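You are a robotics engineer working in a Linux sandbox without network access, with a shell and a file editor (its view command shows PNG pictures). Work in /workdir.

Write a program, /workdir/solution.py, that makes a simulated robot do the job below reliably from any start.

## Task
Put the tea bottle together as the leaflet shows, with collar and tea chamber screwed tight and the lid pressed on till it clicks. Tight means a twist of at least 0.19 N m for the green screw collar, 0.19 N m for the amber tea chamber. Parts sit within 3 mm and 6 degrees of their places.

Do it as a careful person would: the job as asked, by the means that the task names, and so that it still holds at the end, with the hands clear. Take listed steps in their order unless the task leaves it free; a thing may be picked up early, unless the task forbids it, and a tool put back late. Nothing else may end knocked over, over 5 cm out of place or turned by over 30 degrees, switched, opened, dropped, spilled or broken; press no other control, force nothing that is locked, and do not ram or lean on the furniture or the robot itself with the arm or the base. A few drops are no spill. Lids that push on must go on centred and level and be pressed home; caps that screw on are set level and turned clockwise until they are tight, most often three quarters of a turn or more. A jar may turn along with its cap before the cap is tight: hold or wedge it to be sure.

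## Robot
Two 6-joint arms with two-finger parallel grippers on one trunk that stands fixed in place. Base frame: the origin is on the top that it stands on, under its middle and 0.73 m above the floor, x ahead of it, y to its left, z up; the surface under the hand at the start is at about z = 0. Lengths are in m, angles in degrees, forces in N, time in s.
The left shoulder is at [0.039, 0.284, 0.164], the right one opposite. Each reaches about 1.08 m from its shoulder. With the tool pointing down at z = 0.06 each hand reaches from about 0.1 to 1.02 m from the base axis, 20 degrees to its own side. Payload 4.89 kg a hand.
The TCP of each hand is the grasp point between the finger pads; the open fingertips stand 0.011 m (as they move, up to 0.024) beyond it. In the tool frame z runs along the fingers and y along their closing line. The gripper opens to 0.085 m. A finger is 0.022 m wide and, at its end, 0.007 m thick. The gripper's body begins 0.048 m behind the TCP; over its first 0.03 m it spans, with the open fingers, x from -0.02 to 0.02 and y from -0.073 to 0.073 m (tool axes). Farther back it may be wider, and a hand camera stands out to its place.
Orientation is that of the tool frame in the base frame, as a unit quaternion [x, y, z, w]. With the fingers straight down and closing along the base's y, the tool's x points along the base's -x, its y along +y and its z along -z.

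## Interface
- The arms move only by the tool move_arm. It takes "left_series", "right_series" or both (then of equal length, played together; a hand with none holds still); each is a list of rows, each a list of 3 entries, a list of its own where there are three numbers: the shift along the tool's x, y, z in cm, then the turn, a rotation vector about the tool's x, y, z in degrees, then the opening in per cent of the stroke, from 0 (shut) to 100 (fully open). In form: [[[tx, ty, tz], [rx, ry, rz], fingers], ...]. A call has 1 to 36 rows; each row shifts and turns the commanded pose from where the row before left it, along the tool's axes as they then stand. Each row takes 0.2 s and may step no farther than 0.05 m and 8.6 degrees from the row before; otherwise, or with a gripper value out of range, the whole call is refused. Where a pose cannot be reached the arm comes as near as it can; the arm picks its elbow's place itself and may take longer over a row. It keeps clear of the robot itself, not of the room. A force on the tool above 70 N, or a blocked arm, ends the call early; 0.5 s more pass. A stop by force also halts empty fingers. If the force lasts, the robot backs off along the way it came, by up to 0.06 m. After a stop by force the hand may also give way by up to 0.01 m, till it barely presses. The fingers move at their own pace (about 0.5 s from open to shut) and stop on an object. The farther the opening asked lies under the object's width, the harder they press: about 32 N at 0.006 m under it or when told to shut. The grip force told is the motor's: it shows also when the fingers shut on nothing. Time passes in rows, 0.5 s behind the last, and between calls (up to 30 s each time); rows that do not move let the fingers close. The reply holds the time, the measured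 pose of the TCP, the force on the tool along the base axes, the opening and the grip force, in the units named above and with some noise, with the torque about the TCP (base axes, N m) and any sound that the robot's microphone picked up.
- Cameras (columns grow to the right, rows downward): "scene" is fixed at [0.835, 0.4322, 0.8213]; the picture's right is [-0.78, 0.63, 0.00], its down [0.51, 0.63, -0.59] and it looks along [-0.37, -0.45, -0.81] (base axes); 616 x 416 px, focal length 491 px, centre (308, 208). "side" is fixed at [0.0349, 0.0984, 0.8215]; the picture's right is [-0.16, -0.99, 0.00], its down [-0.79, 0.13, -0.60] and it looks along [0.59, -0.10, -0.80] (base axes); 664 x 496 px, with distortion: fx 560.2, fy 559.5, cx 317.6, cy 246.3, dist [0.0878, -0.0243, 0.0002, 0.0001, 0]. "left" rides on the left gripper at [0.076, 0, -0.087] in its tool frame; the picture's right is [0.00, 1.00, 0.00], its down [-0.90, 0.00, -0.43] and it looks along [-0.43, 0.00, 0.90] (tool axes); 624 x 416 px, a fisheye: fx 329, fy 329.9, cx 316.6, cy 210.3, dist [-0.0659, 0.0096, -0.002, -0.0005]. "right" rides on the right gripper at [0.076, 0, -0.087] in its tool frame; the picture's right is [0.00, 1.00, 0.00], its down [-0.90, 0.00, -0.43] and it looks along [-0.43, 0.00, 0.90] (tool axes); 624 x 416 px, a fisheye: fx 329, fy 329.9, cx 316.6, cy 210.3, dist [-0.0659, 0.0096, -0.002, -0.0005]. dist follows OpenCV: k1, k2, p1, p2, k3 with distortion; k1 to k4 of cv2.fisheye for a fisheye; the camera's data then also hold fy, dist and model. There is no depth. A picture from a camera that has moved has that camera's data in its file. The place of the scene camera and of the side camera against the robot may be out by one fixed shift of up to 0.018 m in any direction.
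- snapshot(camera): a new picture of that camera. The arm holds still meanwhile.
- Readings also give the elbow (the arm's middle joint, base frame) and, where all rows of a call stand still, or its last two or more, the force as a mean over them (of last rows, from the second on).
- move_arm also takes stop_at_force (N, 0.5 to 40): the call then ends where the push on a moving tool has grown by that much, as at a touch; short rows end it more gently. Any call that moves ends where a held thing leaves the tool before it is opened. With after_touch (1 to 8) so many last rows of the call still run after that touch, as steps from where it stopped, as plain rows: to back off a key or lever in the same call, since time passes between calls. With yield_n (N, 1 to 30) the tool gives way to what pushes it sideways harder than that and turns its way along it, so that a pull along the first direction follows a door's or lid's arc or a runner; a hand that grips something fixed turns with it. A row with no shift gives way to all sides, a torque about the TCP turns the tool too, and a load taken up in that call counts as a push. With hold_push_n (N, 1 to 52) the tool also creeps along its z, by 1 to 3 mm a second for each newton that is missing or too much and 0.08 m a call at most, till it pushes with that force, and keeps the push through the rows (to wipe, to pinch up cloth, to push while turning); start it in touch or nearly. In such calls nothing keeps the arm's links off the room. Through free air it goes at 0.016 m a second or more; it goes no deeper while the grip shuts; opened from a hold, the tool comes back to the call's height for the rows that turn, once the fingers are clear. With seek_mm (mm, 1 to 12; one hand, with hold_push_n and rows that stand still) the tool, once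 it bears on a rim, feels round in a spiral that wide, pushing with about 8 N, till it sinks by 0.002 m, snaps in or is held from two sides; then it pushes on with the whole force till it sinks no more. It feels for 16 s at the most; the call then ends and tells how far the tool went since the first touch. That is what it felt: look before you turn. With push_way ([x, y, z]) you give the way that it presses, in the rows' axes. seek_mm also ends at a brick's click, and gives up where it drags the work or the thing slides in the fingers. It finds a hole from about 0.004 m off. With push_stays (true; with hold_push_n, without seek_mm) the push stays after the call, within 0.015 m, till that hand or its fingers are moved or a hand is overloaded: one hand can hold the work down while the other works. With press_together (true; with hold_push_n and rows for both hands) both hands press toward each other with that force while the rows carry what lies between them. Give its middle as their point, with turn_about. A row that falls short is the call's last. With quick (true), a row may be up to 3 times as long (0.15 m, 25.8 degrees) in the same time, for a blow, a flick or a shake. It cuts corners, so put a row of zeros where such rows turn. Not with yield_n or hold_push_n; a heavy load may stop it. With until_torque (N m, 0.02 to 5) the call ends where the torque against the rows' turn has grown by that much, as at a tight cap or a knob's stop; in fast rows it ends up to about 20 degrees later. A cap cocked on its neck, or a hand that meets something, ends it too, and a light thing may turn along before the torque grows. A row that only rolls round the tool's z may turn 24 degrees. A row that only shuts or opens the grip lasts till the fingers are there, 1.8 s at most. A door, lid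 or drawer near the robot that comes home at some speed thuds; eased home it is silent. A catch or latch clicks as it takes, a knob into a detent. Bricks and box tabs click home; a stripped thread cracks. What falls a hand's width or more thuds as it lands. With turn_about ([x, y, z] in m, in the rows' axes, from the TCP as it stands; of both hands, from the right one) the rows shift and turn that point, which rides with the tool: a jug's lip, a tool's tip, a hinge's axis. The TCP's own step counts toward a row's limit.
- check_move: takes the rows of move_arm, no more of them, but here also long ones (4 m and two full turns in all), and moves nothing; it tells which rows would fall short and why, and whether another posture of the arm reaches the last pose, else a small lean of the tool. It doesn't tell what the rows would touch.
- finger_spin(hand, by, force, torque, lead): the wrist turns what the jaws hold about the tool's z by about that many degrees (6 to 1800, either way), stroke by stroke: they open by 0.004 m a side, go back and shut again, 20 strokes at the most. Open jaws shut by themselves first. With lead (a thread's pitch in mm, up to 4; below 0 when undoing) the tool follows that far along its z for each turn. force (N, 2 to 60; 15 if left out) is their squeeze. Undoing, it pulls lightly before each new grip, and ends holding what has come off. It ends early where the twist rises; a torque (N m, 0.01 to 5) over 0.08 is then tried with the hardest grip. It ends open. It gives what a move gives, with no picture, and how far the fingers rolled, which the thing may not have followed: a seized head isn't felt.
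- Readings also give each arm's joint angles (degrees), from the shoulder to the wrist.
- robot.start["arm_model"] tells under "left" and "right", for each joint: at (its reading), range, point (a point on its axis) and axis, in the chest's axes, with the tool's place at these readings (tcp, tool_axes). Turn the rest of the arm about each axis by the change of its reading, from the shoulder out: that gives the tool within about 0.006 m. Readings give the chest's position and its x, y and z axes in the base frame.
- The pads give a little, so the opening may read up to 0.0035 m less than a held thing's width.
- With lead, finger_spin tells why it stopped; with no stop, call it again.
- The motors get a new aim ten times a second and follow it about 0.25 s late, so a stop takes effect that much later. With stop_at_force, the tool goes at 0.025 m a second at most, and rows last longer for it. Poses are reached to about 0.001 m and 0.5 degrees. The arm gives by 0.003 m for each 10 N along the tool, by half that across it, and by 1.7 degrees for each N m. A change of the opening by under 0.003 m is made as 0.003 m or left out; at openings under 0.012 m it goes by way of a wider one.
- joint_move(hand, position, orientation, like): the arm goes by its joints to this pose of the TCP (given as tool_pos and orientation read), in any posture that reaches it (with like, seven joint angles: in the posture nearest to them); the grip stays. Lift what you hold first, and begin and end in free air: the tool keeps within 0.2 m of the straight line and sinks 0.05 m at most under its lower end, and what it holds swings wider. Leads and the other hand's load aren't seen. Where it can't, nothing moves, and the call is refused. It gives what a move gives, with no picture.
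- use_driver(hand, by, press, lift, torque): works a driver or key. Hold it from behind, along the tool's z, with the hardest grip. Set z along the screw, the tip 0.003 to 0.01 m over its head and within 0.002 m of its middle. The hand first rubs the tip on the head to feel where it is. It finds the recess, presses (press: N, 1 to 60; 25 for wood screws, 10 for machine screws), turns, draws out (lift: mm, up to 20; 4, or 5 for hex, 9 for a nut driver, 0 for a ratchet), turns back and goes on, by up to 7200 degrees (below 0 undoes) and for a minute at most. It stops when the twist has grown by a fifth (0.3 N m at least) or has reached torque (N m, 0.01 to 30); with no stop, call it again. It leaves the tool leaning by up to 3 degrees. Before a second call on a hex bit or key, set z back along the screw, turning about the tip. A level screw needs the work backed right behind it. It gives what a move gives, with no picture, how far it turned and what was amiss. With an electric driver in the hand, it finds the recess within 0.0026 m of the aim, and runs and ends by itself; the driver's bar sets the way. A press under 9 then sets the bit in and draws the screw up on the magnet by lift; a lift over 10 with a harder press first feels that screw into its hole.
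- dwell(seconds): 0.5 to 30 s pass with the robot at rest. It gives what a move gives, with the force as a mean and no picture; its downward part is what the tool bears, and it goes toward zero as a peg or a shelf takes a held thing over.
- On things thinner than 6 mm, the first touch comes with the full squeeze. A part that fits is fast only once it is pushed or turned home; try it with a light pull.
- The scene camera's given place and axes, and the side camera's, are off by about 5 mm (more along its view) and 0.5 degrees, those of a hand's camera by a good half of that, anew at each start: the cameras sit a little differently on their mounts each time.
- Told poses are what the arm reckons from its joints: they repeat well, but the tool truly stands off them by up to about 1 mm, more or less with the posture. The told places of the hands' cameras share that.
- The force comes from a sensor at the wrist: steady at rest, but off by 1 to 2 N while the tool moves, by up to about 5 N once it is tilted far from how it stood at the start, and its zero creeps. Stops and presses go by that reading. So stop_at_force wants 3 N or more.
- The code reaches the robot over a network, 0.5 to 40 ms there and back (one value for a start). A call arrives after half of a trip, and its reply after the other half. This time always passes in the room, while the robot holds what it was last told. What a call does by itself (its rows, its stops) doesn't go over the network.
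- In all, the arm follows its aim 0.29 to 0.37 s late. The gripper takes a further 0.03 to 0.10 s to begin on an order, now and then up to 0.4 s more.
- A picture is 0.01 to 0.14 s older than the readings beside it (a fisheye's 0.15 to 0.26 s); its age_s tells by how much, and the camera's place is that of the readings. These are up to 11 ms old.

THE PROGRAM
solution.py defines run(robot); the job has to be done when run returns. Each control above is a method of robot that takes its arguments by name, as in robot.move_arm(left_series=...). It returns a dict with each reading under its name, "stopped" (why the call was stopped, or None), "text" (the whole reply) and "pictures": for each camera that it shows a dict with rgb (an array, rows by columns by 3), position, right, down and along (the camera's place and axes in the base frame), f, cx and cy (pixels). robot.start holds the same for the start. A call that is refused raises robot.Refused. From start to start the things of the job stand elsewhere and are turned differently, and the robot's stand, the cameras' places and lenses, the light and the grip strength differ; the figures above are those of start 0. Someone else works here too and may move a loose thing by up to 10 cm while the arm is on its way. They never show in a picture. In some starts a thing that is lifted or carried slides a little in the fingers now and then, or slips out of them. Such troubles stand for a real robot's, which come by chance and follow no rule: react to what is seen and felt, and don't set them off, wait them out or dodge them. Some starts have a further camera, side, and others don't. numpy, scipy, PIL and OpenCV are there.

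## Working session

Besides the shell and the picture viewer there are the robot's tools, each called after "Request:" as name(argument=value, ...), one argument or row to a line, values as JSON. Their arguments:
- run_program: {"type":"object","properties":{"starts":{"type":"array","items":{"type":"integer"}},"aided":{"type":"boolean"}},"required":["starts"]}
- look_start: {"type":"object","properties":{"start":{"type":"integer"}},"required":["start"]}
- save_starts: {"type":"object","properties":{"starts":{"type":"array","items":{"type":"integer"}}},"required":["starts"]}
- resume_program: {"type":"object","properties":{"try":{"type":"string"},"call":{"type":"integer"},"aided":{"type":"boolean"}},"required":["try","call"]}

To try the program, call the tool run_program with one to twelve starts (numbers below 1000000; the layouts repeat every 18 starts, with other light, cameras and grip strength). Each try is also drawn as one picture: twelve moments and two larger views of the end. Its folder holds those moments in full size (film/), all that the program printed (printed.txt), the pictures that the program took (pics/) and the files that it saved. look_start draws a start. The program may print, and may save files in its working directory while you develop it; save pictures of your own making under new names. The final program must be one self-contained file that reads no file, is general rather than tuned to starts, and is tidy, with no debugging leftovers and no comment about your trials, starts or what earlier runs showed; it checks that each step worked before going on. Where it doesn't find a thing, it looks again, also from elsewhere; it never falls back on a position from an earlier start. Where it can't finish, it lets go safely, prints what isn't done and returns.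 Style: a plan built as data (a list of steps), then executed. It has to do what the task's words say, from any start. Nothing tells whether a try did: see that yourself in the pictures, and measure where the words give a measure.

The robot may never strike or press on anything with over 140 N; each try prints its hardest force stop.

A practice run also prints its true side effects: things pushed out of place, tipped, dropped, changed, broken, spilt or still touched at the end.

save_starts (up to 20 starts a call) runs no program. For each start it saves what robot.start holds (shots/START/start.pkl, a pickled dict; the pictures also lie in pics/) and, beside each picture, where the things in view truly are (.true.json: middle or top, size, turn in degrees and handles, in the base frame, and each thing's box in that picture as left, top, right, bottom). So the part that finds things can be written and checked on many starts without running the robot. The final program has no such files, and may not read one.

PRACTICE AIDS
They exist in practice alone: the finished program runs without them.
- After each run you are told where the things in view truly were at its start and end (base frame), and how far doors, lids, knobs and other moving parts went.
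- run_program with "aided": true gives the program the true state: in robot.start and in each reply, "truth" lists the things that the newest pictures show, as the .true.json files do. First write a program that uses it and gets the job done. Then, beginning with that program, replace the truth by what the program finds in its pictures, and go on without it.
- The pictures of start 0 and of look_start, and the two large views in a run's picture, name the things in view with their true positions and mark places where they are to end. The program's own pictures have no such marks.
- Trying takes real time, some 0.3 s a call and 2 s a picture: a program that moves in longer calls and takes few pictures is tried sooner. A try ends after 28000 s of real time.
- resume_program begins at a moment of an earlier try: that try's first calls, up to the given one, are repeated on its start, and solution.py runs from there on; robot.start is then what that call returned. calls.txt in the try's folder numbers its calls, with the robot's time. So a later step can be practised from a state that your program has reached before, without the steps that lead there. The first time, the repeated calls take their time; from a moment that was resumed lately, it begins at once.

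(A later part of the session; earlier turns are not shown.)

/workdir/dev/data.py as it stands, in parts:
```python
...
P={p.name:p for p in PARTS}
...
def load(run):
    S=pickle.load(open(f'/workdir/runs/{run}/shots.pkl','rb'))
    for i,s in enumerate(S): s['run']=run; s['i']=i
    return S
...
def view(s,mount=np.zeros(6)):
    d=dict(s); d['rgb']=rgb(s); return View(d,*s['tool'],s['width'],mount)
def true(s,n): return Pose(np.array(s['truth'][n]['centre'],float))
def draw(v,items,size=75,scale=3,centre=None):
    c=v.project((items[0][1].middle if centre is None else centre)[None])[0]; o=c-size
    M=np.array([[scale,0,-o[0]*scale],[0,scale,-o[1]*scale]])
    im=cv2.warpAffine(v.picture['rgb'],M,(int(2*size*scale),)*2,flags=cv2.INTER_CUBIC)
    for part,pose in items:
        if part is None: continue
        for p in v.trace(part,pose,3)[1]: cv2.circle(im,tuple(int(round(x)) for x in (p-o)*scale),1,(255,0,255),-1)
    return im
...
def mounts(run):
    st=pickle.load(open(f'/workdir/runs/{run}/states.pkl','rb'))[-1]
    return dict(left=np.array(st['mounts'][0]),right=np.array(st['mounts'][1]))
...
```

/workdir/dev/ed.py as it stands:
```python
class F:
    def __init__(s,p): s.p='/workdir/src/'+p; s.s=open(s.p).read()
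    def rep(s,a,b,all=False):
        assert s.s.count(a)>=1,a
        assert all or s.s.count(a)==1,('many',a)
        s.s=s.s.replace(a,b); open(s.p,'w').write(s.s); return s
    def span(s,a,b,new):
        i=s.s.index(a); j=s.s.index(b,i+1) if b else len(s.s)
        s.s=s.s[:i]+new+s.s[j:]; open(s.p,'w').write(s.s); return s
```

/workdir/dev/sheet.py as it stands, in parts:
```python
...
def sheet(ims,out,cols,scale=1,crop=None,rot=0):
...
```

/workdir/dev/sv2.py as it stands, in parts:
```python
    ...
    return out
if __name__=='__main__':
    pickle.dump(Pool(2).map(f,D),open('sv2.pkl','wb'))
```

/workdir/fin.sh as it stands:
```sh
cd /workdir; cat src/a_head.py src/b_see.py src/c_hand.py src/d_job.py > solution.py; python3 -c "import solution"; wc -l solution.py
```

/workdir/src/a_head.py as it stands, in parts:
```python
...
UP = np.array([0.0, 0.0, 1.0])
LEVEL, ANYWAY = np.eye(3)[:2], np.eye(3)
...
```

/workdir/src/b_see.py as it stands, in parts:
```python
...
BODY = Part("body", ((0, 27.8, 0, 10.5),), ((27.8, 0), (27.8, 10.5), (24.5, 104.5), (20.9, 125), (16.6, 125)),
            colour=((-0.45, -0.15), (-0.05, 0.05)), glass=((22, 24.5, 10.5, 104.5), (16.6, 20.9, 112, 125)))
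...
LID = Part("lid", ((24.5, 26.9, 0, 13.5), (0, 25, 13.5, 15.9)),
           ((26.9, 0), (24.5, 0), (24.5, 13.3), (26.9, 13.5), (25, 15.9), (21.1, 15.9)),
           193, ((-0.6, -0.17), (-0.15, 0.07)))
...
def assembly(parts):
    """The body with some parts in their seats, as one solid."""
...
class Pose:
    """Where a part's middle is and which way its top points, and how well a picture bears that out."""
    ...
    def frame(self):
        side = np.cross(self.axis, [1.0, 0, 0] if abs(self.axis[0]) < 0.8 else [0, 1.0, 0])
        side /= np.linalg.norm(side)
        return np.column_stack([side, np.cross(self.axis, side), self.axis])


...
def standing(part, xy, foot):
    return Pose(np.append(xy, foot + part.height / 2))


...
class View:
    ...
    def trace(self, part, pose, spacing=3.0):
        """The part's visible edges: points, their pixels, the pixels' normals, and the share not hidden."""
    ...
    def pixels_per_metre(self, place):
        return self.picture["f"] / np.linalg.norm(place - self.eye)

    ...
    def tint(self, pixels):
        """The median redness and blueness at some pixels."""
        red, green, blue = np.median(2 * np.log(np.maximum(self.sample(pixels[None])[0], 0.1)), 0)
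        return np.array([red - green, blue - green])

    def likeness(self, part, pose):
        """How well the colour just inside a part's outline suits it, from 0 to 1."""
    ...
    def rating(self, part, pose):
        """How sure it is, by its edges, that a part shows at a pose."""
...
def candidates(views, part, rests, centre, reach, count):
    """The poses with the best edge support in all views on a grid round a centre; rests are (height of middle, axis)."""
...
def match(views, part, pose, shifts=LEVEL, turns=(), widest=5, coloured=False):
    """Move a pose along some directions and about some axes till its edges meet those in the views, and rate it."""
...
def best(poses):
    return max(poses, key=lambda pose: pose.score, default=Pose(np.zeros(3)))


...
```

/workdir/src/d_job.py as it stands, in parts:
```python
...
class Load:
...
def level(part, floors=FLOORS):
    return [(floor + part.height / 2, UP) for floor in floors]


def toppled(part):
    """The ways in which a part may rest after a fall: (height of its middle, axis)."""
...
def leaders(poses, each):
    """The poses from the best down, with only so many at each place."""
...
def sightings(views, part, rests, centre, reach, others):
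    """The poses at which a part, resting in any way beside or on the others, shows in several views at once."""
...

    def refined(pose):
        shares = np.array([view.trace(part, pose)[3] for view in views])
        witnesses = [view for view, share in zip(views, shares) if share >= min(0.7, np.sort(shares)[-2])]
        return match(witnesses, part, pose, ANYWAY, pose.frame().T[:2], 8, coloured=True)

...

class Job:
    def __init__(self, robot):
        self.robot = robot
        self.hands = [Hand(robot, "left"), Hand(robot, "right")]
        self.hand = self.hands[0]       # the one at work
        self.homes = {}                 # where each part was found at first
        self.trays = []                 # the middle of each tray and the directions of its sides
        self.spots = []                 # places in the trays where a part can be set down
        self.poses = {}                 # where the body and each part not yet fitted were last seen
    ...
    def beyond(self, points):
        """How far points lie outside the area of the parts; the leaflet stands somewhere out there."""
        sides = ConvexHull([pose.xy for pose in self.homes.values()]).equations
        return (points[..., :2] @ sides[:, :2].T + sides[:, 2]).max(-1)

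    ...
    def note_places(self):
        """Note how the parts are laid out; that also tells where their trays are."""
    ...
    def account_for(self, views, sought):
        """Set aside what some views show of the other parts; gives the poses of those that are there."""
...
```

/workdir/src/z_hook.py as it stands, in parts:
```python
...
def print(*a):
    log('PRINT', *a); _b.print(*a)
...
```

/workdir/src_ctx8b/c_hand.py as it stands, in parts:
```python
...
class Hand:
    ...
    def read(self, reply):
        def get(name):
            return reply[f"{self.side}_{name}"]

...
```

View /workdir/v/a.png

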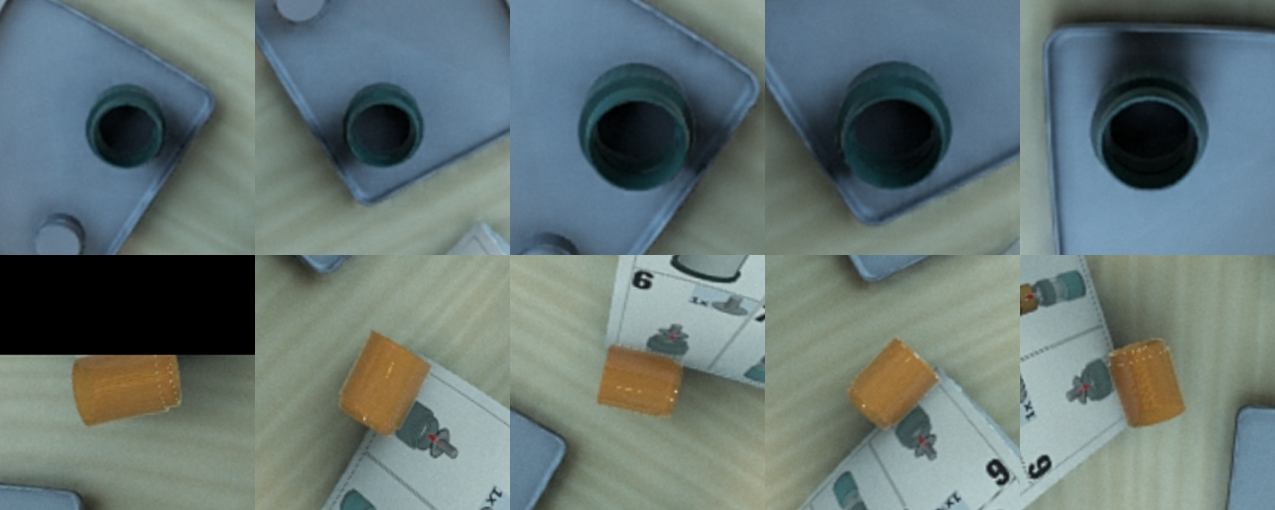

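```bash
cd /workdir/dev; cat > mk5.py <<'E'
# collect search triples with the part near the circle's centre
exec(open('data.py').read())
out=[]
for d in sorted(glob.glob('../runs/04[245]*')):
    run=os.path.basename(d); S=load(run); M=mounts(run); st=pickle.load(open(d+'/states.pkl','rb'))
    seen=set()
    for i in range(len(S)-2):
        T=S[i:i+3]
        if not all(s['tag'].startswith('search') and s['cam']==T[0]['cam'] and np.linalg.norm(s['tool'][0]-T[0]['tool'][0])<0.01 for s in T): continue
        n=T[0]['tag'].split()[-1]
        if n not in T[-1]['truth']: continue
        t=T[-1]['truth'][n]
        if np.linalg.norm(np.array(t['centre'][:2])-T[0]['tool'][0][:2])>0.03: continue
        key=(n,tuple(np.round(np.array(t['centre'])/0.01)),t['tilt'],round(T[0]['tool'][0][2],1))
        if key in seen: continue
        seen.add(key)
        s0=[x for x in st if x['n']<=T[0]['n']][-1]
        out.append(dict(run=run,i=i,n=n,T=T,M=M,st=s0))
    print(run,len(out),flush=True)
pickle.dump(out,open('trip.pkl','wb'))
E
python3 mk5.py | tail -1; cat > s5.py <<'E'
exec(open('data.py').read())
D=pickle.load(open('trip.pkl','rb'))
def setup(d):
    j=Job.__new__(Job); st=d['st']; tr=d['T'][-1]['truth']
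    j.homes={P[n]:Pose(np.array(a)) for n,a in st['homes'].items()}; j.poses=j.homes; j.note_places()
    j.poses={P[n]:Pose(np.array(a),np.array(b)) for n,(a,b) in st['poses'].items()}
    j.fitted=[P[n] for n in st['fitted']]; j.bottle=assembly(j.fitted); j.lost={P[d['n']]}
    j.poses[BODY]=standing(BODY,np.array(tr['body']['centre'][:2]),0)
    V=[view(s,d['M'][s['cam']]) for s in d['T']]
    return j,V,tr[d['n']]
if __name__=='__main__':
  for d in D:
    if d['n'] not in sys.argv[1:]: continue
    j,V,t=setup(d); part=P[d['n']]; others=j.account_for(V,part)
    F=sightings(V,part,toppled(part),np.array(t['centre'][:2]),0.05,others); p=best(F)
    flip=best(match(V,part,Pose(p.middle+k*0.004*p.axis,-p.axis),ANYWAY,p.frame().T[:2],8) for k in(-2,-1,0,1,2))
    print(d['run'][2:].replace('_start',' '),d['i'],d['n'],'z%.2f'%d['T'][0]['tool'][0][2],'t',t['tilt'],'| %.0f err %.0f sc %.2f raw %.2f flip %.2f'%(p.tilt,np.linalg.norm(p.middle-t['centre'])*1000,p.score,np.mean([v.rating(part,p) for v in V]),flip.score),'lk',np.array([v.likeness(part,p) for v in V]),'out %.2f'%j.beyond(p.xy),flush=True)
E
(timeout 550 python3 s5.py collar > /tmp/o1.txt &  timeout 550 python3 s5.py chamber > /tmp/o2.txt; wait); cat /tmp/o1.txt /tmp/o2.txt
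```

```text
045_start605 189
2 400 142 collar z0.25 t 0 | 1 err 1 sc 0.63 raw 0.64 flip 0.58 lk [0.95 1.   0.98] out -0.00
2 402 58 collar z0.15 t 180 | 179 err 1 sc 0.50 raw 0.50 flip 0.43 lk [1. 1. 1.] out 0.01
2 403 37 collar z0.25 t 0 | 1 err 1 sc 0.62 raw 0.62 flip 0.56 lk [1. 1. 1.] out -0.00
2 403 40 collar z0.15 t 0 | 0 err 1 sc 0.58 raw 0.58 flip 0.47 lk [1. 1. 1.] out -0.00
2 403 93 collar z0.25 t 20 | 92 err 164 sc 0.23 raw 0.23 flip 0.16 lk [1. 1. 1.] out 0.05
2 403 103 collar z0.25 t 0 | 1 err 1 sc 0.61 raw 0.61 flip 0.56 lk [1. 1. 1.] out -0.00
2 405 296 collar z0.15 t 0 | 1 err 1 sc 0.53 raw 0.53 flip 0.43 lk [1. 1. 1.] out 0.01
2 405 304 collar z0.33 t 0 | 3 err 1 sc 0.57 raw 0.57 flip 0.54 lk [1. 1. 1.] out 0.15
2 405 309 collar z0.25 t 9 | 10 err 1 sc 0.55 raw 0.55 flip 0.48 lk [1. 1. 1.] out -0.01
2 405 318 collar z0.25 t 0 | 0 err 1 sc 0.57 raw 0.57 flip 0.52 lk [1. 1. 1.] out -0.00
4 500 55 collar z0.25 t 0 | 1 err 3 sc 0.60 raw 0.60 flip 0.53 lk [1. 1. 1.] out -0.02
4 500 66 collar z0.15 t 90 | 90 err 2 sc 0.55 raw 0.55 flip 0.33 lk [1. 1. 1.] out 0.01
4 501 48 collar z0.15 t 106 | 85 err 6 sc 0.20 raw 0.20 flip 0.21 lk [1. 1. 1.] out 0.02
4 501 87 collar z0.15 t 106 | 91 err 9 sc 0.21 raw 0.21 flip 0.21 lk [1.   1.   0.99] out 0.02
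4 501 102 collar z0.25 t 0 | 27 err 4 sc 0.27 raw 0.34 flip 0.37 lk [0.79 0.85 0.8 ] out 0.00
4 501 105 collar z0.15 t 0 | 1 err 1 sc 0.33 raw 0.50 flip 0.41 lk [0.97 0.39 0.66] out -0.00
4 501 146 collar z0.15 t 0 | 1 err 1 sc 0.35 raw 0.49 flip 0.40 lk [0.93 0.46 0.77] out -0.00
4 502 72 collar z0.26 t 179 | 178 err 2 sc 0.44 raw 0.44 flip 0.43 lk [1. 1. 1.] out 0.07
4 503 107 collar z0.25 t 22 | 179 err 135 sc 0.56 raw 0.56 flip 0.48 lk [1. 1. 1.] out 0.04
4 505 54 collar z0.19 t 90 | 90 err 1 sc 0.54 raw 0.54 flip 0.36 lk [1. 1. 1.] out 0.01
5 601 95 collar z0.25 t 0 | 1 err 1 sc 0.38 raw 0.56 flip 0.50 lk [0.63 0.6  0.8 ] out -0.01
5 601 105 collar z0.15 t 0 | 1 err 1 sc 0.37 raw 0.52 flip 0.41 lk [0.65 0.69 0.79] out -0.01
5 602 83 collar z0.19 t 0 | 1 err 1 sc 0.45 raw 0.56 flip 0.49 lk [0.73 0.67 1.  ] out 0.02
5 602 87 collar z0.25 t 0 | 172 err 7 sc 0.34 raw 0.41 flip 0.54 lk [0.85 0.82 0.84] out -0.01
5 602 117 collar z0.15 t 0 | 27 err 6 sc 0.28 raw 0.31 flip 0.30 lk [0.96 0.84 0.91] out -0.01
5 602 123 collar z0.25 t 0 | 172 err 7 sc 0.36 raw 0.42 flip 0.54 lk [0.87 0.85 0.81] out -0.01
5 603 61 collar z0.25 t 0 | 2 err 3 sc 0.48 raw 0.49 flip 0.46 lk [1.   0.97 1.  ] out -0.01
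5 603 64 collar z0.19 t 0 | 1 err 2 sc 0.48 raw 0.47 flip 0.42 lk [0.91 1.   1.  ] out -0.01
5 603 68 collar z0.25 t 0 | 168 err 7 sc 0.36 raw 0.38 flip 0.46 lk [0.94 0.94 0.94] out -0.01
5 603 95 collar z0.15 t 0 | 173 err 3 sc 0.32 raw 0.33 flip 0.46 lk [0.93 0.92 1.  ] out -0.01
5 603 100 collar z0.25 t 180 | 177 err 3 sc 0.44 raw 0.44 flip 0.41 lk [1.   1.   0.99] out -0.00
5 603 103 collar z0.15 t 180 | 179 err 2 sc 0.40 raw 0.41 flip 0.33 lk [1.   0.97 0.98] out -0.00
5 603 116 collar z0.15 t 180 | 180 err 2 sc 0.38 raw 0.38 flip 0.33 lk [1.   1.   0.99] out 0.02
5 603 123 collar z0.15 t 180 | 180 err 2 sc 0.37 raw 0.38 flip 0.32 lk [0.99 1.   1.  ] out 0.02
5 603 135 collar z0.25 t 0 | 2 err 3 sc 0.38 raw 0.45 flip 0.42 lk [1.   0.64 0.94] out -0.00
5 605 100 collar z0.18 t 90 | 91 err 1 sc 0.49 raw 0.50 flip 0.32 lk [1.   1.   0.98] out 0.02
5 605 104 collar z0.25 t 90 | 90 err 2 sc 0.44 raw 0.44 flip 0.26 lk [1. 1. 1.] out 0.00
5 605 107 collar z0.15 t 90 | 90 err 2 sc 0.44 raw 0.44 flip 0.25 lk [1. 1. 1.] out 0.00
5 605 112 collar z0.25 t 0 | 1 err 2 sc 0.43 raw 0.57 flip 0.51 lk [0.76 0.62 0.92] out -0.00
5 605 132 collar z0.15 t 0 | 0 err 2 sc 0.36 raw 0.53 flip 0.44 lk [0.38 0.65 1.  ] out -0.00
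2 400 99 chamber z0.25 t 0 | 88 err 7 sc 0.18 raw 0.27 flip 0.27 lk [0.99 0.82 0.07] out -0.01
2 400 106 chamber z0.15 t 0 | 173 err 9 sc 0.11 raw 0.25 flip 0.26 lk [0.   0.68 0.68] out -0.00
2 400 129 chamber z0.15 t 0 | 175 err 5 sc 0.12 raw 0.24 flip 0.26 lk [0.   0.97 0.63] out -0.00
2 400 174 chamber z0.25 t 0 | 85 err 45 sc 0.07 raw 0.19 flip 0.17 lk [0.34 0.32 0.41] out 0.04
2 400 181 chamber z0.15 t 0 | 179 err 7 sc 0.15 raw 0.27 flip 0.28 lk [0.   0.87 0.78] out 0.00
2 402 40 chamber z0.33 t 90 | 90 err 1 sc 0.43 raw 0.43 flip 0.38 lk [1. 1. 1.] out 0.10
2 402 47 chamber z0.25 t 0 | 0 err 1 sc 0.53 raw 0.53 flip 0.50 lk [1. 1. 1.] out -0.01
2 403 78 chamber z0.33 t 90 | 90 err 2 sc 0.42 raw 0.42 flip 0.31 lk [1. 1. 1.] out 0.15
2 403 85 chamber z0.25 t 0 | 0 err 1 sc 0.50 raw 0.51 flip 0.48 lk [1.   1.   0.94] out -0.00
2 403 88 chamber z0.15 t 0 | 0 err 1 sc 0.50 raw 0.53 flip 0.46 lk [1.   0.99 0.84] out -0.00
2 405 105 chamber z0.25 t 0 | 94 err 58 sc 0.13 raw 0.15 flip 0.17 lk [0.84 0.9  0.86] out 0.05
2 405 118 chamber z0.15 t 0 | 176 err 9 sc 0.23 raw 0.23 flip 0.27 lk [1. 1. 1.] out -0.01
2 405 189 chamber z0.15 t 0 | 94 err 84 sc 0.17 raw 0.21 flip 0.19 lk [0.89 0.8  0.83] out 0.08
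4 501 269 chamber z0.25 t 90 | 89 err 1 sc 0.47 raw 0.47 flip 0.36 lk [1. 1. 1.] out 0.00
4 501 272 chamber z0.15 t 90 | 89 err 1 sc 0.45 raw 0.45 flip 0.36 lk [1. 1. 1.] out 0.00
4 503 134 chamber z0.25 t 0 | 0 err 1 sc 0.51 raw 0.51 flip 0.47 lk [1. 1. 1.] out -0.02
4 503 145 chamber z0.15 t 90 | 89 err 2 sc 0.48 raw 0.48 flip 0.33 lk [1. 1. 1.] out -0.03
4 505 130 chamber z0.33 t 0 | 0 err 2 sc 0.47 raw 0.47 flip 0.44 lk [1. 1. 1.] out 0.11
4 505 138 chamber z0.15 t 90 | 90 err 1 sc 0.48 raw 0.49 flip 0.32 lk [1.   1.   0.98] out -0.01
5 601 207 chamber z0.19 t 90 | 90 err 1 sc 0.47 raw 0.47 flip 0.36 lk [1. 1. 1.] out 0.04
5 601 210 chamber z0.25 t 90 | 90 err 1 sc 0.47 raw 0.47 flip 0.37 lk [1. 1. 1.] out 0.04
5 603 170 chamber z0.25 t 101 | 102 err 3 sc 0.37 raw 0.33 flip 0.28 lk [1. 1. 1.] out 0.04
5 603 183 chamber z0.33 t 90 | 90 err 1 sc 0.40 raw 0.40 flip 0.34 lk [1. 1. 1.] out 0.09
5 603 196 chamber z0.25 t 0 | 180 err 8 sc 0.39 raw 0.40 flip 0.40 lk [0.95 0.98 1.  ] out 0.00
5 603 199 chamber z0.15 t 0 | 180 err 6 sc 0.35 raw 0.39 flip 0.42 lk [0.99 1.   0.65] out 0.00
5 603 222 chamber z0.25 t 180 | 179 err 2 sc 0.44 raw 0.44 flip 0.39 lk [1. 1. 1.] out 0.00
5 603 225 chamber z0.15 t 180 | 180 err 2 sc 0.40 raw 0.44 flip 0.36 lk [1.   1.   0.77] out 0.00
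5 603 247 chamber z0.15 t 0 | 180 err 6 sc 0.34 raw 0.39 flip 0.42 lk [0.98 1.   0.61] out -0.00
5 603 273 chamber z0.15 t 180 | 180 err 2 sc 0.41 raw 0.44 flip 0.36 lk [1.   1.   0.77] out 0.00
5 603 455 chamber z0.25 t 180 | 180 err 2 sc 0.43 raw 0.43 flip 0.39 lk [1. 1. 1.] out 0.00
5 603 536 chamber z0.25 t 0 | 0 err 2 sc 0.38 raw 0.40 flip 0.39 lk [0.88 0.98 1.  ] out 0.00
5 603 539 chamber z0.15 t 0 | 180 err 6 sc 0.33 raw 0.38 flip 0.42 lk [0.98 1.   0.63] out 0.00
5 603 546 chamber z0.15 t 0 | 180 err 6 sc 0.32 raw 0.38 flip 0.41 lk [0.95 1.   0.58] out 0.00
5 605 162 chamber z0.33 t 90 | 88 err 4 sc 0.38 raw 0.38 flip 0.33 lk [1. 1. 1.] out 0.12
```

```bash
cd /workdir; for f in runs/0{18,34,35,36,37,38,39,40,41,42,44,45}*/log.txt; do grep -B6 -A40 'slipped out' $f | awk -v f=$f '/^#[0-9]+ t/{last=$0} /^--|^=====/{tag=$0} /slipped out/{split(last,a,"|"); printf "%s %s | %s |%s | ", substr(f,6,12), tag, substr($0,7,28), substr(a[2],1,24); c=1} /> search|> inspect/{if(c){print substr($0,7,60); c=0}} END{if(c) print ""}'; done | cut -c1-190; python3 - <<'E'
import json,glob
for f in sorted(glob.glob('/workdir/shots/*/pics/*scene*.true.json'),key=lambda f:int(f.split('/')[3]))[:18]:
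    T=json.load(open(f)); T=T if isinstance(T,list) else T.get('things',T)
    L=[t for t in T if 'leaflet' in t['name']]; B=[t for t in T if 'body' in t['name']]
    print(f.split('/')[3],[(t['centre'],t['size'],t['yaw'],t.get('foot_top_z')) for t in L],[t['centre'][:2] for t in B])
E
```

```text
034_start201 -- line_up  | slide the sleeve onto the bo | 272.2 252.3 184.2 h165  |  search sleeve [268.6 236.3  39.5] tilt 172.9 sc 0.49 ERR [ 
034_start201 -- set_down  | slide the sleeve onto the bo | 269.3 241.9 66.5 h60 l5 |  search sleeve [241.2 237.1  33.5] tilt 89.9 sc 0.54 ERR [ 0
034_start205 -- line_up  | lay the disc in the collar:  | 147.7 -231.1 195.1 h210 |  search disc [ 124.8 -217.8   22.1] tilt 0.8 sc 0.49 ERR [-0
035_start306 -- take disc | drop disc: a part slipped ou | 547.2 234.6 132.5 h225  | 
035_start307  | drop basket: a part slipped  | 468.0 -213.5 174.3 h180 | 
035_start309  | drop basket: a part slipped  | 250.5 151.7 164.0 h135  | 
036_start405 -- line_up  | set the lid on the chamber:  | 224.8 -226.5 245.5 h195 |  search lid [ 228.3 -230.3   15.1] tilt 1.1 sc 0.57 ERR [ 0.
036_start409 -- line_up  | set the lid on the chamber:  | 472.1 232.6 246.2 h180  |  search lid [473.6 232.9  15.9] tilt 0.0 sc 0.62 ERR [ 0.6 -
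037_start400 -- line_up  | hang the basket in the body: | 419.1 -213.1 216.7 h195 |  search basket [ 417.5 -212.8   38.3] tilt 0.4 sc 0.57 ERR [
037_start405  | disc test: a part slipped ou | 218.1 -13.8 217.6 h230  |  search disc [380.1  35.4  20.8] tilt 124.4 sc 0.29 ERR [ 17
042_start403  | mend lid: a part slipped out | 329.6 -0.2 420.6 h270 l |  search lid [336.1 -87.1   9.7] tilt 1.2 sc 0.61 ERR [-0.9 -
042_start405  | mend basket: a part slipped  | 235.9 -223.7 91.1 h273  |  search basket [ 212.2 -228.4   25.5] tilt 84.7 sc 0.36 ERR 
044_start503  | set the lid on the chamber:  | 240.7 -182.6 146.0 h255 |  search lid [ 157.8 -186.    14.9] tilt 179.1 sc 0.60 ERR [-
044_start503 -- | set the lid on the chamber:  | 254.9 24.2 250.2 h225 l |  search lid [229.7  24.5  29.6] tilt 91.6 sc 0.45 ERR [1.7 1
045_start604 -- line_up  | slide the sleeve onto the bo | 410.8 -268.8 216.4 h225 |  search sleeve [ 412.  -272.2   34.9] tilt 0.3 sc 0.63 ERR [
045_start604 -- line_up  | hang the basket in the body: | 432.0 -214.5 208.4 h255 |  search basket [ 442.  -302.2   26. ] tilt 85.0 sc 0.47 ERR 
0 [] [[0.488, -0.027]]
1 [([0.244, 0.074, 0.133], [0.42, 0.193, 0.265], 85.0, [0.0, 0.265])] [[0.543, -0.083]]
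2 [([0.24, -0.068, 0.133], [0.42, 0.193, 0.265], 76.0, [0.0, 0.265])] [[0.501, -0.013]]
3 [([0.526, 0.037, 0.133], [0.42, 0.193, 0.265], -101.0, [0.0, 0.265])] [[0.186, 0.005]]
4 [([0.176, -0.099, 0.133], [0.42, 0.193, 0.265], 96.0, [0.0, 0.265])] [[0.44, -0.064]]
5 [] [[0.485, -0.036]]
6 [] [[0.47, -0.03]]
7 [([0.478, -0.06, 0.133], [0.42, 0.193, 0.265], -105.0, [0.0, 0.265])] [[0.184, 0.04]]
8 [([0.484, 0.014, 0.133], [0.42, 0.193, 0.265], -71.0, [0.0, 0.265])] [[0.2, -0.014]]
9 [([0.491, -0.093, 0.133], [0.42, 0.193, 0.265], -72.0, [0.0, 0.265])] [[0.203, -0.028]]
10 [] [[0.484, -0.052]]
11 [([0.509, -0.043, 0.133], [0.42, 0.193, 0.265], -74.0, [0.0, 0.265])] [[0.212, -0.038]]
12 [([0.194, 0.035, 0.133], [0.42, 0.193, 0.265], 95.0, [0.0, 0.265])] [[0.469, -0.066]]
13 [] [[0.513, 0.026]]
14 [([0.225, 0.006, 0.133], [0.42, 0.193, 0.265], 100.0, [0.0, 0.265])] [[0.492, 0.008]]
15 [([0.219, 0.065, 0.133], [0.42, 0.193, 0.265], 83.0, [0.0, 0.265])] [[0.505, -0.035]]
16 [([0.479, -0.049, 0.133], [0.42, 0.193, 0.265], -106.0, [0.0, 0.265])] [[0.171, 0.011]]
17 [([0.474, 0.119, 0.133], [0.42, 0.193, 0.265], -76.0, [0.0, 0.265])] [[0.19, 0.036]]
```

```bash
cd /workdir; f() { grep -v 'snap\|  ~ ' runs/045_start$1/log.txt | sed 's/head pan.*//' | grep -B$3 -A$4 -m1 "$2" | cut -c1-${5:-210}; echo; }; f 605 "collar on the body: the right hand doesn't reach" 6 0 330; f 603 "the left hand doesn't reach" 4 0 330;  f 605 "ring on the basket: the right hand doesn't reach" 7 5 330; f 604 "the left hand doesn't reach" 5 3 330; grep -A12 '^-- shove' runs/045_start601/log.txt | grep '> choose\|~ \(ring\|disc\)\|saf' | sed 's/head pan.*//' | cut -c1-110 | head -30
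```

```text
#836 t1092 R n3 | 227.1 262.6 48.0 h266 l9.9 F[0.5,0.5,0.4] T0.03 c43.0 w51.5 g36.1 stops so far: 1,the hardest at 84 N
#837 t1093 R n4 | 227.4 262.5 98.6 h266 l9.9 F[0.3,0.7,-1.2] T0.01 c43.0 w51.5 g36.5 stops so far: 1,the hardest at 84 N
     > measure_load  collar [226.3 253.5  83.5] tilt 90.1 sc 0.51 ERR [-0.7 -0.5  0.5] ttilt 90
-- hand_over 
#840 t1097 R n8 | 226.1 263.3 329.4 h266 l10.1 F[0.3,0.0,-0.9] T0.01 c43.0 w51.5 g35.8 stops so far: 1,the hardest at 84 N
#841 t1099 R n29 | 245.8 215.2 352.4 h230 l10.2 F[0.0,1.0,-0.5] T0.03 c43.0 w51.5 g35.9 right hand out of reach,approached as far as the arm can: row 7 (row 7: the arm would meet the other arm; short by 0.011 m and 7.0 degrees) stops so far: 1,the hardest at 84 N
PRINT set the collar on the body: the right hand doesn't reach

-- hand_over 
#1896 t4151 L n8 | 243.8 151.3 330.2 h90 l0.3 F[-0.4,-0.6,-0.6] T-0.08 c44.0 w51.8 g18.8 
#1897 t4157 L n29 | 330.0 -0.3 449.9 h290 l0.6 F[0.1,-0.4,-0.3] T-0.08 c44.0 w51.8 g18.9 
#1898 t4161 L n17 | 329.2 1.0 449.5 h290 l87.4 F[2.3,-1.7,-3.1] T-0.32 c44.0 w51.8 g18.7 left hand out of reach,approached as far as the arm can: row 15 (row 15: joint 6 at its end (1 is at the shoulder); short by 0.001 m and 8.0 degrees)
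PRINT set the chamber on the collar: the left hand doesn't reach

-- shove ring
     > choose ring right h300 p-28 room -16.6 at [ 202. -147.   36.]
#446 t589 R n9 | 202.6 -147.6 188.6 h301 l28.3 F[0.5,0.6,-0.3] T0.03 c0.0 w0.0 g29.9 
#447 t590 R n5 | 202.0 -147.3 105.6 h300 l27.9 F[0.0,0.7,0.4] T0.00 c0.0 w0.0 g29.8 
#448 t593 R n15 saf=3.0| 202.3 -147.1 56.2 h300 l27.8 F[0.6,0.4,0.2] T0.02 c0.0 w0.0 g30.0 r12: TOUCH
#449 t594 R n1 | 202.2 -147.2 57.4 h300 l27.9 F[0.8,0.3,0.0] T0.02 c0.0 w0.0 g30.1 
#450 t598 R n15 saf=4.0| 191.2 -207.8 58.0 h300 l27.9 F[0.6,1.2,-0.1] T0.03 c0.0 w0.0 g29.9 right hand out of reach,approached as far as the arm can: row 14 (row 14: the arm would meet the robot's body; short by 0.003 m and 0.0 degrees)
PRINT lay the ring on the basket: the right hand doesn't reach
-- let_go 
#451 t599 R n3 | 191.2 -207.8 58.0 h300 l27.9 F[0.3,1.1,-0.2] T0.02 c12.0 w11.9 g0.0 
#452 t600 R n1 | 190.9 -207.8 59.1 h300 l27.9 F[0.5,1.1,0.0] T0.03 c12.0 w11.9 g0.1 right hand out of reach,approached as far as the arm can: row 1 (row 1: the arm would meet the robot's body; short by 0.039 m and 0.0 degrees)
-- let_go 
#453 t601 R n1 | 190.9 -207.8 59.0 h300 l27.9 F[0.2,1.2,-0.2] T0.02 c12.0 w11.9 g0.1 right hand out of reach,approached as far as the arm can: row 1 (row 1: the arm would meet the robot's body; short by 0.04 m and 0.0 degrees)

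#349 t346 L n7 saf=3.0| 533.8 -290.8 54.0 h225 l15.0 F[0.0,0.3,1.2] T0.00 c30.0 w31.6 g3.1 the left upper arm leant on something,up to 48 N hardest press of base,trunk or arm so far: 47 N r7: TOUCH
#350 t348 L n3 | 533.6 -290.7 53.9 h225 l15.0 F[-0.4,0.1,0.8] T0.00 c72.0 w72.4 g0.0 the left upper arm leant on something,up to 47 N hardest press of base,trunk or arm so far: 47 N
#351 t349 L n5 | 532.9 -291.1 101.8 h225 l15.1 F[0.1,0.1,0.3] T-0.04 c72.0 w72.4 g0.0 the left upper arm leant on something,up to 45 N hardest press of base,trunk or arm so far: 47 N
-- search sleeve
#352 t351 L n8 | 536.6 -290.5 268.2 h225 l14.7 F[1.5,1.4,-2.3] T0.02 c72.0 w72.4 g0.2 left hand out of reach,approached as far as the arm can: row 7 (row 7: joint 3 at its end (1 is at the shoulder); short by 0.023 m and 0.0 degrees) the left upper arm leant on something,up to 67 N hardest press of base,trunk or arm so far: 61 N
PRINT slide the sleeve onto the body: the left hand doesn't reach
-- let_go 
#353 t353 L n1 | 536.5 -290.0 272.2 h225 l15.0 F[2.9,3.5,-1.5] T-0.04 c72.0 w72.4 g0.1 left hand out of reach,approached as far as the arm can: row 1 (row 1: joint 3 at its end (1 is at the shoulder); short by 0.018 m and 0.0 degrees) the left upper arm leant on something,up to 75 N hardest press of base,trunk or arm so far: 73 
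-- let_go 

     > choose ring right h125 p40 room 15.0 at [238.  -4.  27.]
#210 t306 R n16 saf=3.0| 238.8 -2.3 25.0 h125 l40.1 F[0.5,1.8,2.3] T0.05 c0.0 w0.0 g26.0 r16: TOUCH
#212 t308 R n15 saf=4.0| 247.3 -8.8 26.4 h125 l40.0 F[0.6,1.8,1.3] T0.07 c0.0 w0.0 g25.7 r4: TOUCH
     ~ ring [0.234,0.009,0.002] tilt 0 yaw -68.0
     > choose ring right h309 p-28 room 15.0 at [242.   0.  30.]
#245 t378 R n16 saf=3.0| 241.4 0.2 25.8 h309 l28.1 F[0.8,1.1,1.1] T0.03 c0.0 w0.0 g25.6 r16: TOUCH
#247 t380 R n15 saf=4.0| 249.3 -5.4 27.4 h309 l28.1 F[0.5,1.4,0.9] T0.02 c0.0 w0.0 g25.7 r4: TOUCH
     ~ ring [0.241,0.007,0.002] tilt 0 yaw -72.0
     > choose ring right h110 p40 room 10.3 at [247.  -7.  27.]
#280 t451 R n15 saf=3.0| 248.8 -6.7 25.0 h110 l39.9 F[0.6,2.0,2.2] T0.03 c0.0 w0.0 g25.4 r15: TOUCH
#282 t453 R n15 saf=4.0| 256.4 -10.1 26.0 h110 l39.9 F[0.8,1.7,1.1] T0.05 c0.0 w0.0 g26.2 r4: TOUCH
     ~ ring [0.251,0.004,0.002] tilt 0 yaw -74.0
     > choose ring right h292 p-28 room 7.4 at [256.  -6.  30.]
#315 t523 R n15 saf=3.0| 256.7 -7.1 25.8 h292 l27.8 F[0.4,1.1,1.3] T0.00 c0.0 w0.0 g25.9 r15: TOUCH
#317 t525 R n15 saf=4.0| 266.4 -14.4 27.5 h292 l27.9 F[0.9,0.4,1.1] T0.02 c0.0 w0.0 g26.0 r5: TOUCH
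     ~ ring [0.262,-0.01,0.002] tilt 0 yaw -73.0
     > choose disc left h243 p40 room 5.4 at [198.  97.  27.]
#821 t1465 L n15 saf=3.0| 197.9 96.9 25.0 h243 l40.3 F[-1.3,3.2,-1.1] T0.21 c0.0 w0.0 g21.8 r15: TOUCH
#823 t1469 L n15 saf=4.0| 262.6 72.4 26.2 h243 l40.0 F[-2.0,2.4,0.0] T0.25 c0.0 w0.0 g22.5 
     ~ disc [0.247,0.047,0.016] tilt 0 yaw -90.0
     > choose disc left h48 p-28 room 6.0 at [229.  78.  32.]
#894 t1630 L n15 saf=3.0| 229.3 77.3 26.9 h47 l27.9 F[-0.8,2.4,-0.1] T0.14 c0.0 w0.0 g24.0 
#895 t1633 L n15 saf=4.0| 282.6 32.4 27.4 h47 l27.9 F[-1.1,2.3,0.1] T0.13 c0.0 w0.0 g23.3 
     ~ disc [0.282,0.009,0.016] tilt 0 yaw -98.0
     > choose disc right h122 p40 room 15.0 at [274.  26.  27.]
#968 t1787 R n16 saf=3.0| 275.5 25.9 26.9 h122 l40.2 F[1.0,1.9,3.0] T0.10 c0.0 w0.0 g25.8 r16: TOUCH
     ~ disc [0.283,0.005,0.016] tilt 0 yaw -99.0
#970 t1792 R n15 saf=4.0| 310.8 -35.2 27.8 h123 l40.3 F[0.6,2.3,1.2] T0.09 c0.0 w0.0 g26.1 
     ~ disc [0.318,-0.056,0.015] tilt 0 yaw -103.0
```

```bash
cd /workdir; grep -c 'leant on' runs/*/log.txt | grep -v ':0'; for f in runs/04[0-5]*/log.txt runs/03[6-9]*/log.txt; do grep 'leant on' $f | awk -v f=$f '{n=substr($1,2)+0; if(n>last+12){split($0,a,"|"); match($0,/the [a-z ]* leant on something,up to [0-9]* N/); print substr(f,6,12),$1,$3,substr(a[2],1,32),substr($0,RSTART,RLENGTH)}; last=n}'; done | sed 's/leant on something,up to//' | head -40
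```

```text
runs/033_start0/log.txt:14
runs/041_start402/log.txt:3
runs/042_start400/log.txt:33
runs/042_start402/log.txt:5
runs/045_start600/log.txt:41
runs/045_start604/log.txt:31
041_start402 #105 L  434.2 286.7 61.0 h304 l20.8 F[- the left forearm  11 N
041_start402 #420 L  473.2 164.0 41.4 h360 l25.1 F[- the left forearm  27 N
042_start400 #555 R  746.0 -83.8 331.5 h76 l0.2 F[0. the right upper arm  33 N
042_start400 #608 R  764.1 -16.9 341.5 h86 l0.8 F[0. the right upper arm  77 N
042_start400 #988 R  772.4 -31.7 335.6 h82 l0.5 F[0. the right upper arm  62 N
042_start402 #148 L  416.4 289.5 95.6 h320 l16.7 F[- the left forearm  68 N
042_start402 #661 L  544.9 178.3 72.9 h251 l39.9 F[- the left upper arm  8 N
045_start600 #515 L  748.3 50.8 300.8 h162 l8.7 F[0. the left upper arm  52 N
045_start600 #572 L  747.2 50.1 300.3 h163 l8.9 F[1. the left upper arm  57 N
045_start600 #629 L  748.6 50.4 300.2 h161 l8.8 F[0. the left upper arm  56 N
045_start600 #686 L  748.3 50.9 300.8 h162 l8.7 F[1. the left upper arm  60 N
045_start600 #743 L  749.2 50.4 300.7 h161 l8.7 F[0. the left upper arm  93 N
045_start600 #806 L  748.6 50.9 301.1 h161 l8.7 F[0. the left upper arm  58 N
045_start604 #348 L  533.5 -290.0 74.4 h225 l15.0 F[ the left upper arm  27 N
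045_start604 #404 R  532.2 -277.3 49.9 h255 l61.8 F[ the right upper arm  17 N
045_start604 #524 R  589.6 -79.4 26.3 h318 l27.9 F[0 the right upper arm  13 N
045_start604 #555 R  589.1 -22.7 26.7 h41 l27.8 F[-1 the right upper arm  21 N
```

```bash
cd /workdir; grep -A3 '^-- hand_over' runs/045_start603/log.txt | grep -v '~' >/dev/null; awk '/^-- hand_over/{c=0;on=1} on&&/^#[0-9]+ t/{c++; if(c==3){split($0,a,"|"); print $3, substr(a[2],1,32), ($0~/out of reach/?"FAIL":""); on=0}}' runs/045_start603/log.txt runs/044_start50[23]/log.txt runs/042*/log.txt | awk '{print $1,$5,$6,$7}' | sed -E 's/\.[0-9]//; s/F\[.*\]?//' | sort | uniq -c; grep -h "joint 6" runs/04*/log.txt | wc -l; grep -B12 'joint 6' runs/045_start603/log.txt | grep 'measure_load\|> choose' | head -4
```

```text
      4 L h110 l100 
      5 L h110 l104 
      1 L h110 l105 
      1 L h110 l42 
      2 L h110 l85 
      4 L h110 l90 
      1 L h110 l93 
      1 L h110 l94 
      5 L h110 l95 
      3 L h110 l99 
      1 L h270 l19 
      1 L h270 l25 
      1 L h270 l52 
      1 L h270 l71 
      1 L h290 l86 
      6 L h290 l87 
      1 L h90 l21 
      1 L h90 l88 
      1 R h250 l30 
      1 R h250 l84 
      1 R h250 l89 
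      1 R h250 l95 
      1 R h270 l52 
      1 R h270 l75 
      1 R h70 l24 
      2 R h90 l20 
7
     > measure_load  chamber [245.1 152.7  80.9] tilt 179.7 sc 0.34 ERR [ 1.1 -0.3 -5.1] ttilt 0
     > measure_load  chamber [244.7 151.6  81.9] tilt 179.9 sc 0.37 ERR [ 1.7 -0.4 -5.1] ttilt 0
     > measure_load  chamber [245.5 152.8  81.5] tilt 179.9 sc 0.36 ERR [ 1.5 -0.2 -5.5] ttilt 0
     > measure_load  chamber [244.6 156.2  81.2] tilt 180.0 sc 0.40 ERR [ 1.6  0.2 -4.8] ttilt 0
```

```bash
cd /workdir/dev; python3 - <<'E'
from ed import F
d=F('d_job.py')
d.span('''    def refined(pose):''','''class Job:''','''    def refined(pose, coloured=True):
        shares = np.array([view.trace(part, pose)[3] for view in views])
        witnesses = [view for view, share in zip(views, shares) if share >= min(0.7, np.sort(shares)[-2])]
        return match(witnesses, part, pose, ANYWAY, pose.frame().T[:2], 8, coloured)

    def polished(pose):
        """Colour tells the parts apart, but only edges tell well how one of them lies."""
        for _ in range(2):
            across, along, axis = pose.frame().T
            axes = [0.9 * axis + 0.436 * way for way in (across, along, -across, -along)]
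            variants = [(pose.middle + 0.01 * step * axis, axis) for step in (-1, 0, 1)]
            variants += [(pose.middle, axis) for axis in axes]
            variants += [(np.append(pose.xy, height), UP) for height, _ in level(part)]
            poses = [refined(Pose(middle, sign * axis), part is LID) for middle, axis in variants for sign in (1, -1)]
            pose = best(filter(possible, poses))
        if part is not LID:
            pose.score *= max(view.likeness(part, pose) for view in views)
        return pose

    rough = leaders(filter(possible, candidates(views, part, rests, centre, reach, 1000)), 4)[:40]
    found = leaders(filter(possible, map(refined, rough)), 1)[:3]
    return leaders(map(polished, found), 1)


''')
E
sed -i "s/p=best(F)/p=best(F); sec=max([q.score for q in F if np.linalg.norm(q.xy-t['centre'][:2])>0.02],default=0)/; s/'lk',np.array(\[v.likeness(part,p) for v in V\]),/'other %.2f'%sec,/; s/    print(d\['run'\]/    if np.linalg.norm(p.middle-t['centre'])>0.004 or min(abs(p.tilt-t['tilt']),abs(180-p.tilt-t['tilt']) if d['n'] in('sleeve','ring') else 99)>7 or p.score<0.4 or sec>0.28: print(d['run']/" s5.py; (timeout 570 python3 s5.py collar lid > /tmp/o1.txt &  timeout 570 python3 s5.py chamber basket > /tmp/o2.txt; wait); cat /tmp/o1.txt /tmp/o2.txt
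```

```text
2 400 26 lid z0.25 t 17 | 104 err 61 sc 0.41 raw 0.46 flip 0.43 other 0.41 out 0.01
2 403 21 lid z0.25 t 0 | 1 err 1 sc 0.61 raw 0.61 flip 0.53 other 0.30 out -0.00
2 403 32 lid z0.15 t 168 | 168 err 1 sc 0.47 raw 0.52 flip 0.46 other 0.36 out -0.04
2 403 54 lid z0.33 t 0 | 1 err 2 sc 0.61 raw 0.61 flip 0.57 other 0.37 out 0.09
2 403 60 lid z0.25 t 0 | 1 err 2 sc 0.57 raw 0.57 flip 0.54 other 0.29 out -0.00
2 403 93 collar z0.25 t 20 | 84 err 179 sc 0.23 raw 0.23 flip 0.25 other 0.23 out 0.07
2 405 16 lid z0.25 t 17 | 76 err 82 sc 0.24 raw 0.31 flip 0.33 other 0.24 out -0.03
2 405 43 lid z0.25 t 17 | 104 err 55 sc 0.23 raw 0.31 flip 0.29 other 0.23 out -0.04
4 501 48 collar z0.15 t 106 | 85 err 7 sc 0.19 raw 0.19 flip 0.21 other 0.14 out 0.02
4 501 87 collar z0.15 t 106 | 85 err 9 sc 0.19 raw 0.19 flip 0.20 other 0.14 out 0.02
4 501 102 collar z0.25 t 0 | 94 err 65 sc 0.21 raw 0.21 flip 0.24 other 0.21 out 0.05
4 501 303 lid z0.15 t 0 | 1 err 1 sc 0.63 raw 0.63 flip 0.51 other 0.32 out -0.00
4 503 107 collar z0.25 t 22 | 179 err 135 sc 0.56 raw 0.56 flip 0.48 other 0.56 out 0.04
4 503 183 lid z0.25 t 90 | 90 err 5 sc 0.55 raw 0.41 flip 0.45 other 0.25 out -0.00
5 601 105 collar z0.15 t 0 | 1 err 1 sc 0.38 raw 0.52 flip 0.41 other 0.21 out -0.01
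5 602 83 collar z0.19 t 0 | 1 err 1 sc 0.56 raw 0.56 flip 0.50 other 0.28 out 0.02
5 602 87 collar z0.25 t 0 | 93 err 70 sc 0.21 raw 0.21 flip 0.21 other 0.21 out 0.06
5 602 117 collar z0.15 t 0 | 1 err 1 sc 0.27 raw 0.51 flip 0.40 other 0.22 out -0.01
5 602 123 collar z0.25 t 0 | 1 err 2 sc 0.32 raw 0.54 flip 0.48 other 0.17 out -0.01
5 603 61 collar z0.25 t 0 | 2 err 3 sc 0.49 raw 0.49 flip 0.46 other 0.29 out -0.01
5 603 116 collar z0.15 t 180 | 180 err 2 sc 0.38 raw 0.38 flip 0.33 other 0.27 out 0.02
5 603 123 collar z0.15 t 180 | 180 err 2 sc 0.37 raw 0.37 flip 0.31 other 0.00 out 0.02
2 400 99 chamber z0.25 t 0 | 85 err 21 sc 0.24 raw 0.25 flip 0.24 other 0.24 out -0.02
2 400 106 chamber z0.15 t 0 | 150 err 24 sc 0.13 raw 0.24 flip 0.24 other 0.13 out -0.02
2 400 129 chamber z0.15 t 0 | 30 err 22 sc 0.11 raw 0.23 flip 0.29 other 0.00 out 0.00
2 400 153 basket z0.15 t 86 | 86 err 2 sc 0.40 raw 0.40 flip 0.28 other 0.21 out -0.00
2 400 174 chamber z0.25 t 0 | 85 err 45 sc 0.08 raw 0.19 flip 0.17 other 0.08 out 0.04
2 400 181 chamber z0.15 t 0 | 0 err 2 sc 0.10 raw 0.28 flip 0.27 other 0.09 out 0.00
2 402 68 basket z0.15 t 86 | 86 err 3 sc 0.31 raw 0.31 flip 0.25 other 0.22 out 0.00
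2 403 114 basket z0.21 t 85 | 86 err 1 sc 0.36 raw 0.36 flip 0.25 other 0.20 out 0.04
2 405 105 chamber z0.25 t 0 | 97 err 54 sc 0.15 raw 0.17 flip 0.20 other 0.15 out 0.02
2 405 118 chamber z0.15 t 0 | 1 err 1 sc 0.23 raw 0.26 flip 0.23 other 0.13 out -0.01
2 405 189 chamber z0.15 t 0 | 151 err 17 sc 0.24 raw 0.28 flip 0.29 other 0.19 out -0.00
2 405 329 basket z0.31 t 86 | 88 err 1 sc 0.39 raw 0.39 flip 0.29 other 0.23 out 0.08
2 405 334 basket z0.25 t 85 | 86 err 1 sc 0.30 raw 0.31 flip 0.28 other 0.21 out 0.01
2 405 340 basket z0.25 t 85 | 90 err 3 sc 0.34 raw 0.35 flip 0.31 other 0.21 out 0.00
2 405 343 basket z0.15 t 85 | 85 err 1 sc 0.37 raw 0.37 flip 0.30 other 0.00 out 0.00
5 603 170 chamber z0.25 t 101 | 102 err 3 sc 0.37 raw 0.33 flip 0.28 other 0.00 out 0.04
5 603 183 chamber z0.33 t 90 | 90 err 1 sc 0.40 raw 0.40 flip 0.34 other 0.19 out 0.09
5 604 63 basket z0.33 t 85 | 99 err 6 sc 0.32 raw 0.32 flip 0.30 other 0.20 out 0.10
5 604 64 basket z0.33 t 86 | 85 err 16 sc 0.32 raw 0.32 flip 0.25 other 0.00 out 0.10
5 605 162 chamber z0.33 t 90 | 88 err 4 sc 0.38 raw 0.38 flip 0.33 other 0.18 out 0.12
```

```bash
cd /workdir/dev; cat > s6.py <<'E'
exec(open('s5.py').read().split("if __name__")[0])
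ims=[]
for d in D:
    if (d['run'][-3:],d['i']) in (('400',106),('405',118),('501',48),('400',26),('405',16),('604',63)):
        j,V,t=setup(d); 
        for v in V[:2]: ims.append(draw(v,[(None,Pose(np.array(t['centre'])))],70,1.5))
        print(d['run'],d['i'],t['centre'],t['tilt'],t['yaw'])
sheet(ims,'../v/a.png',6)
C={}
for d in D:
    j,V,t=setup(d); part=P[d['n']]
    if t['tilt']==0:
        p=match(V,part,Pose(np.array(t['centre'])),ANYWAY)
        if p.score<0.22: continue
        for v in V:
            px=v.trace(part,p)[1]
            if len(px)<12: continue
            hull=cv2.convexHull(px.astype(np.float32))[:,0]; inw=px.mean(0)-hull; inw*=0.0017*v.pixels_per_metre(p.middle)/np.linalg.norm(inw,axis=1,keepdims=True)
            C.setdefault(d['n'],[]).append(v.tint(hull+inw))
for n,c in C.items(): print(n,len(c),np.percentile(c,[0,10,90,100],axis=0).T.ravel(),P[n].colour)
E
python3 s6.py
```

```text
042_start400 26 [0.407, 0.112, 0.07] 17 104.0
042_start400 106 [0.4, 0.106, 0.037] 0 94.0
042_start405 16 [0.215, -0.145, 0.07] 17 -91.0
042_start405 118 [0.222, -0.15, 0.037] 0 -88.0
044_start501 48 [0.509, 0.259, 0.033] 106 -83.0
045_start604 63 [0.616, -0.058, 0.019] 85 -58.0
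lid 54 [-0.5  -0.46 -0.34 -0.32 -0.1  -0.04  0.03  0.08] ((-0.6, -0.17), (-0.15, 0.07))
chamber 57 [-0.44 -0.04  0.21  0.25 -0.55 -0.46 -0.06  0.07] ((0.08, -0.55), (0.33, -0.18))
collar 72 [-0.68 -0.62 -0.34 -0.19 -0.12 -0.04  0.11  0.14] ((-0.55, -0.22), (-0.1, 0.05))
basket 36 [-0.21 -0.16 -0.04 -0.01 -0.06 -0.02  0.09  0.1 ] ((-0.32, -0.05), (-0.02, 0.17))
disc 42 [-0.22 -0.17 -0.07 -0.06 -0.02  0.    0.13  0.15] ((-0.2, -0.05), (0.0, 0.14))
ring 36 [ 0.29  0.33  0.43  0.46 -0.49 -0.46 -0.34 -0.33] ((0.12, -0.8), (0.65, 0.05))
sleeve 24 [-1.04 -0.98 -0.77 -0.75  0.04  0.05  0.11  0.12] ((-1.6, -0.12), (-0.6, 0.2))
```

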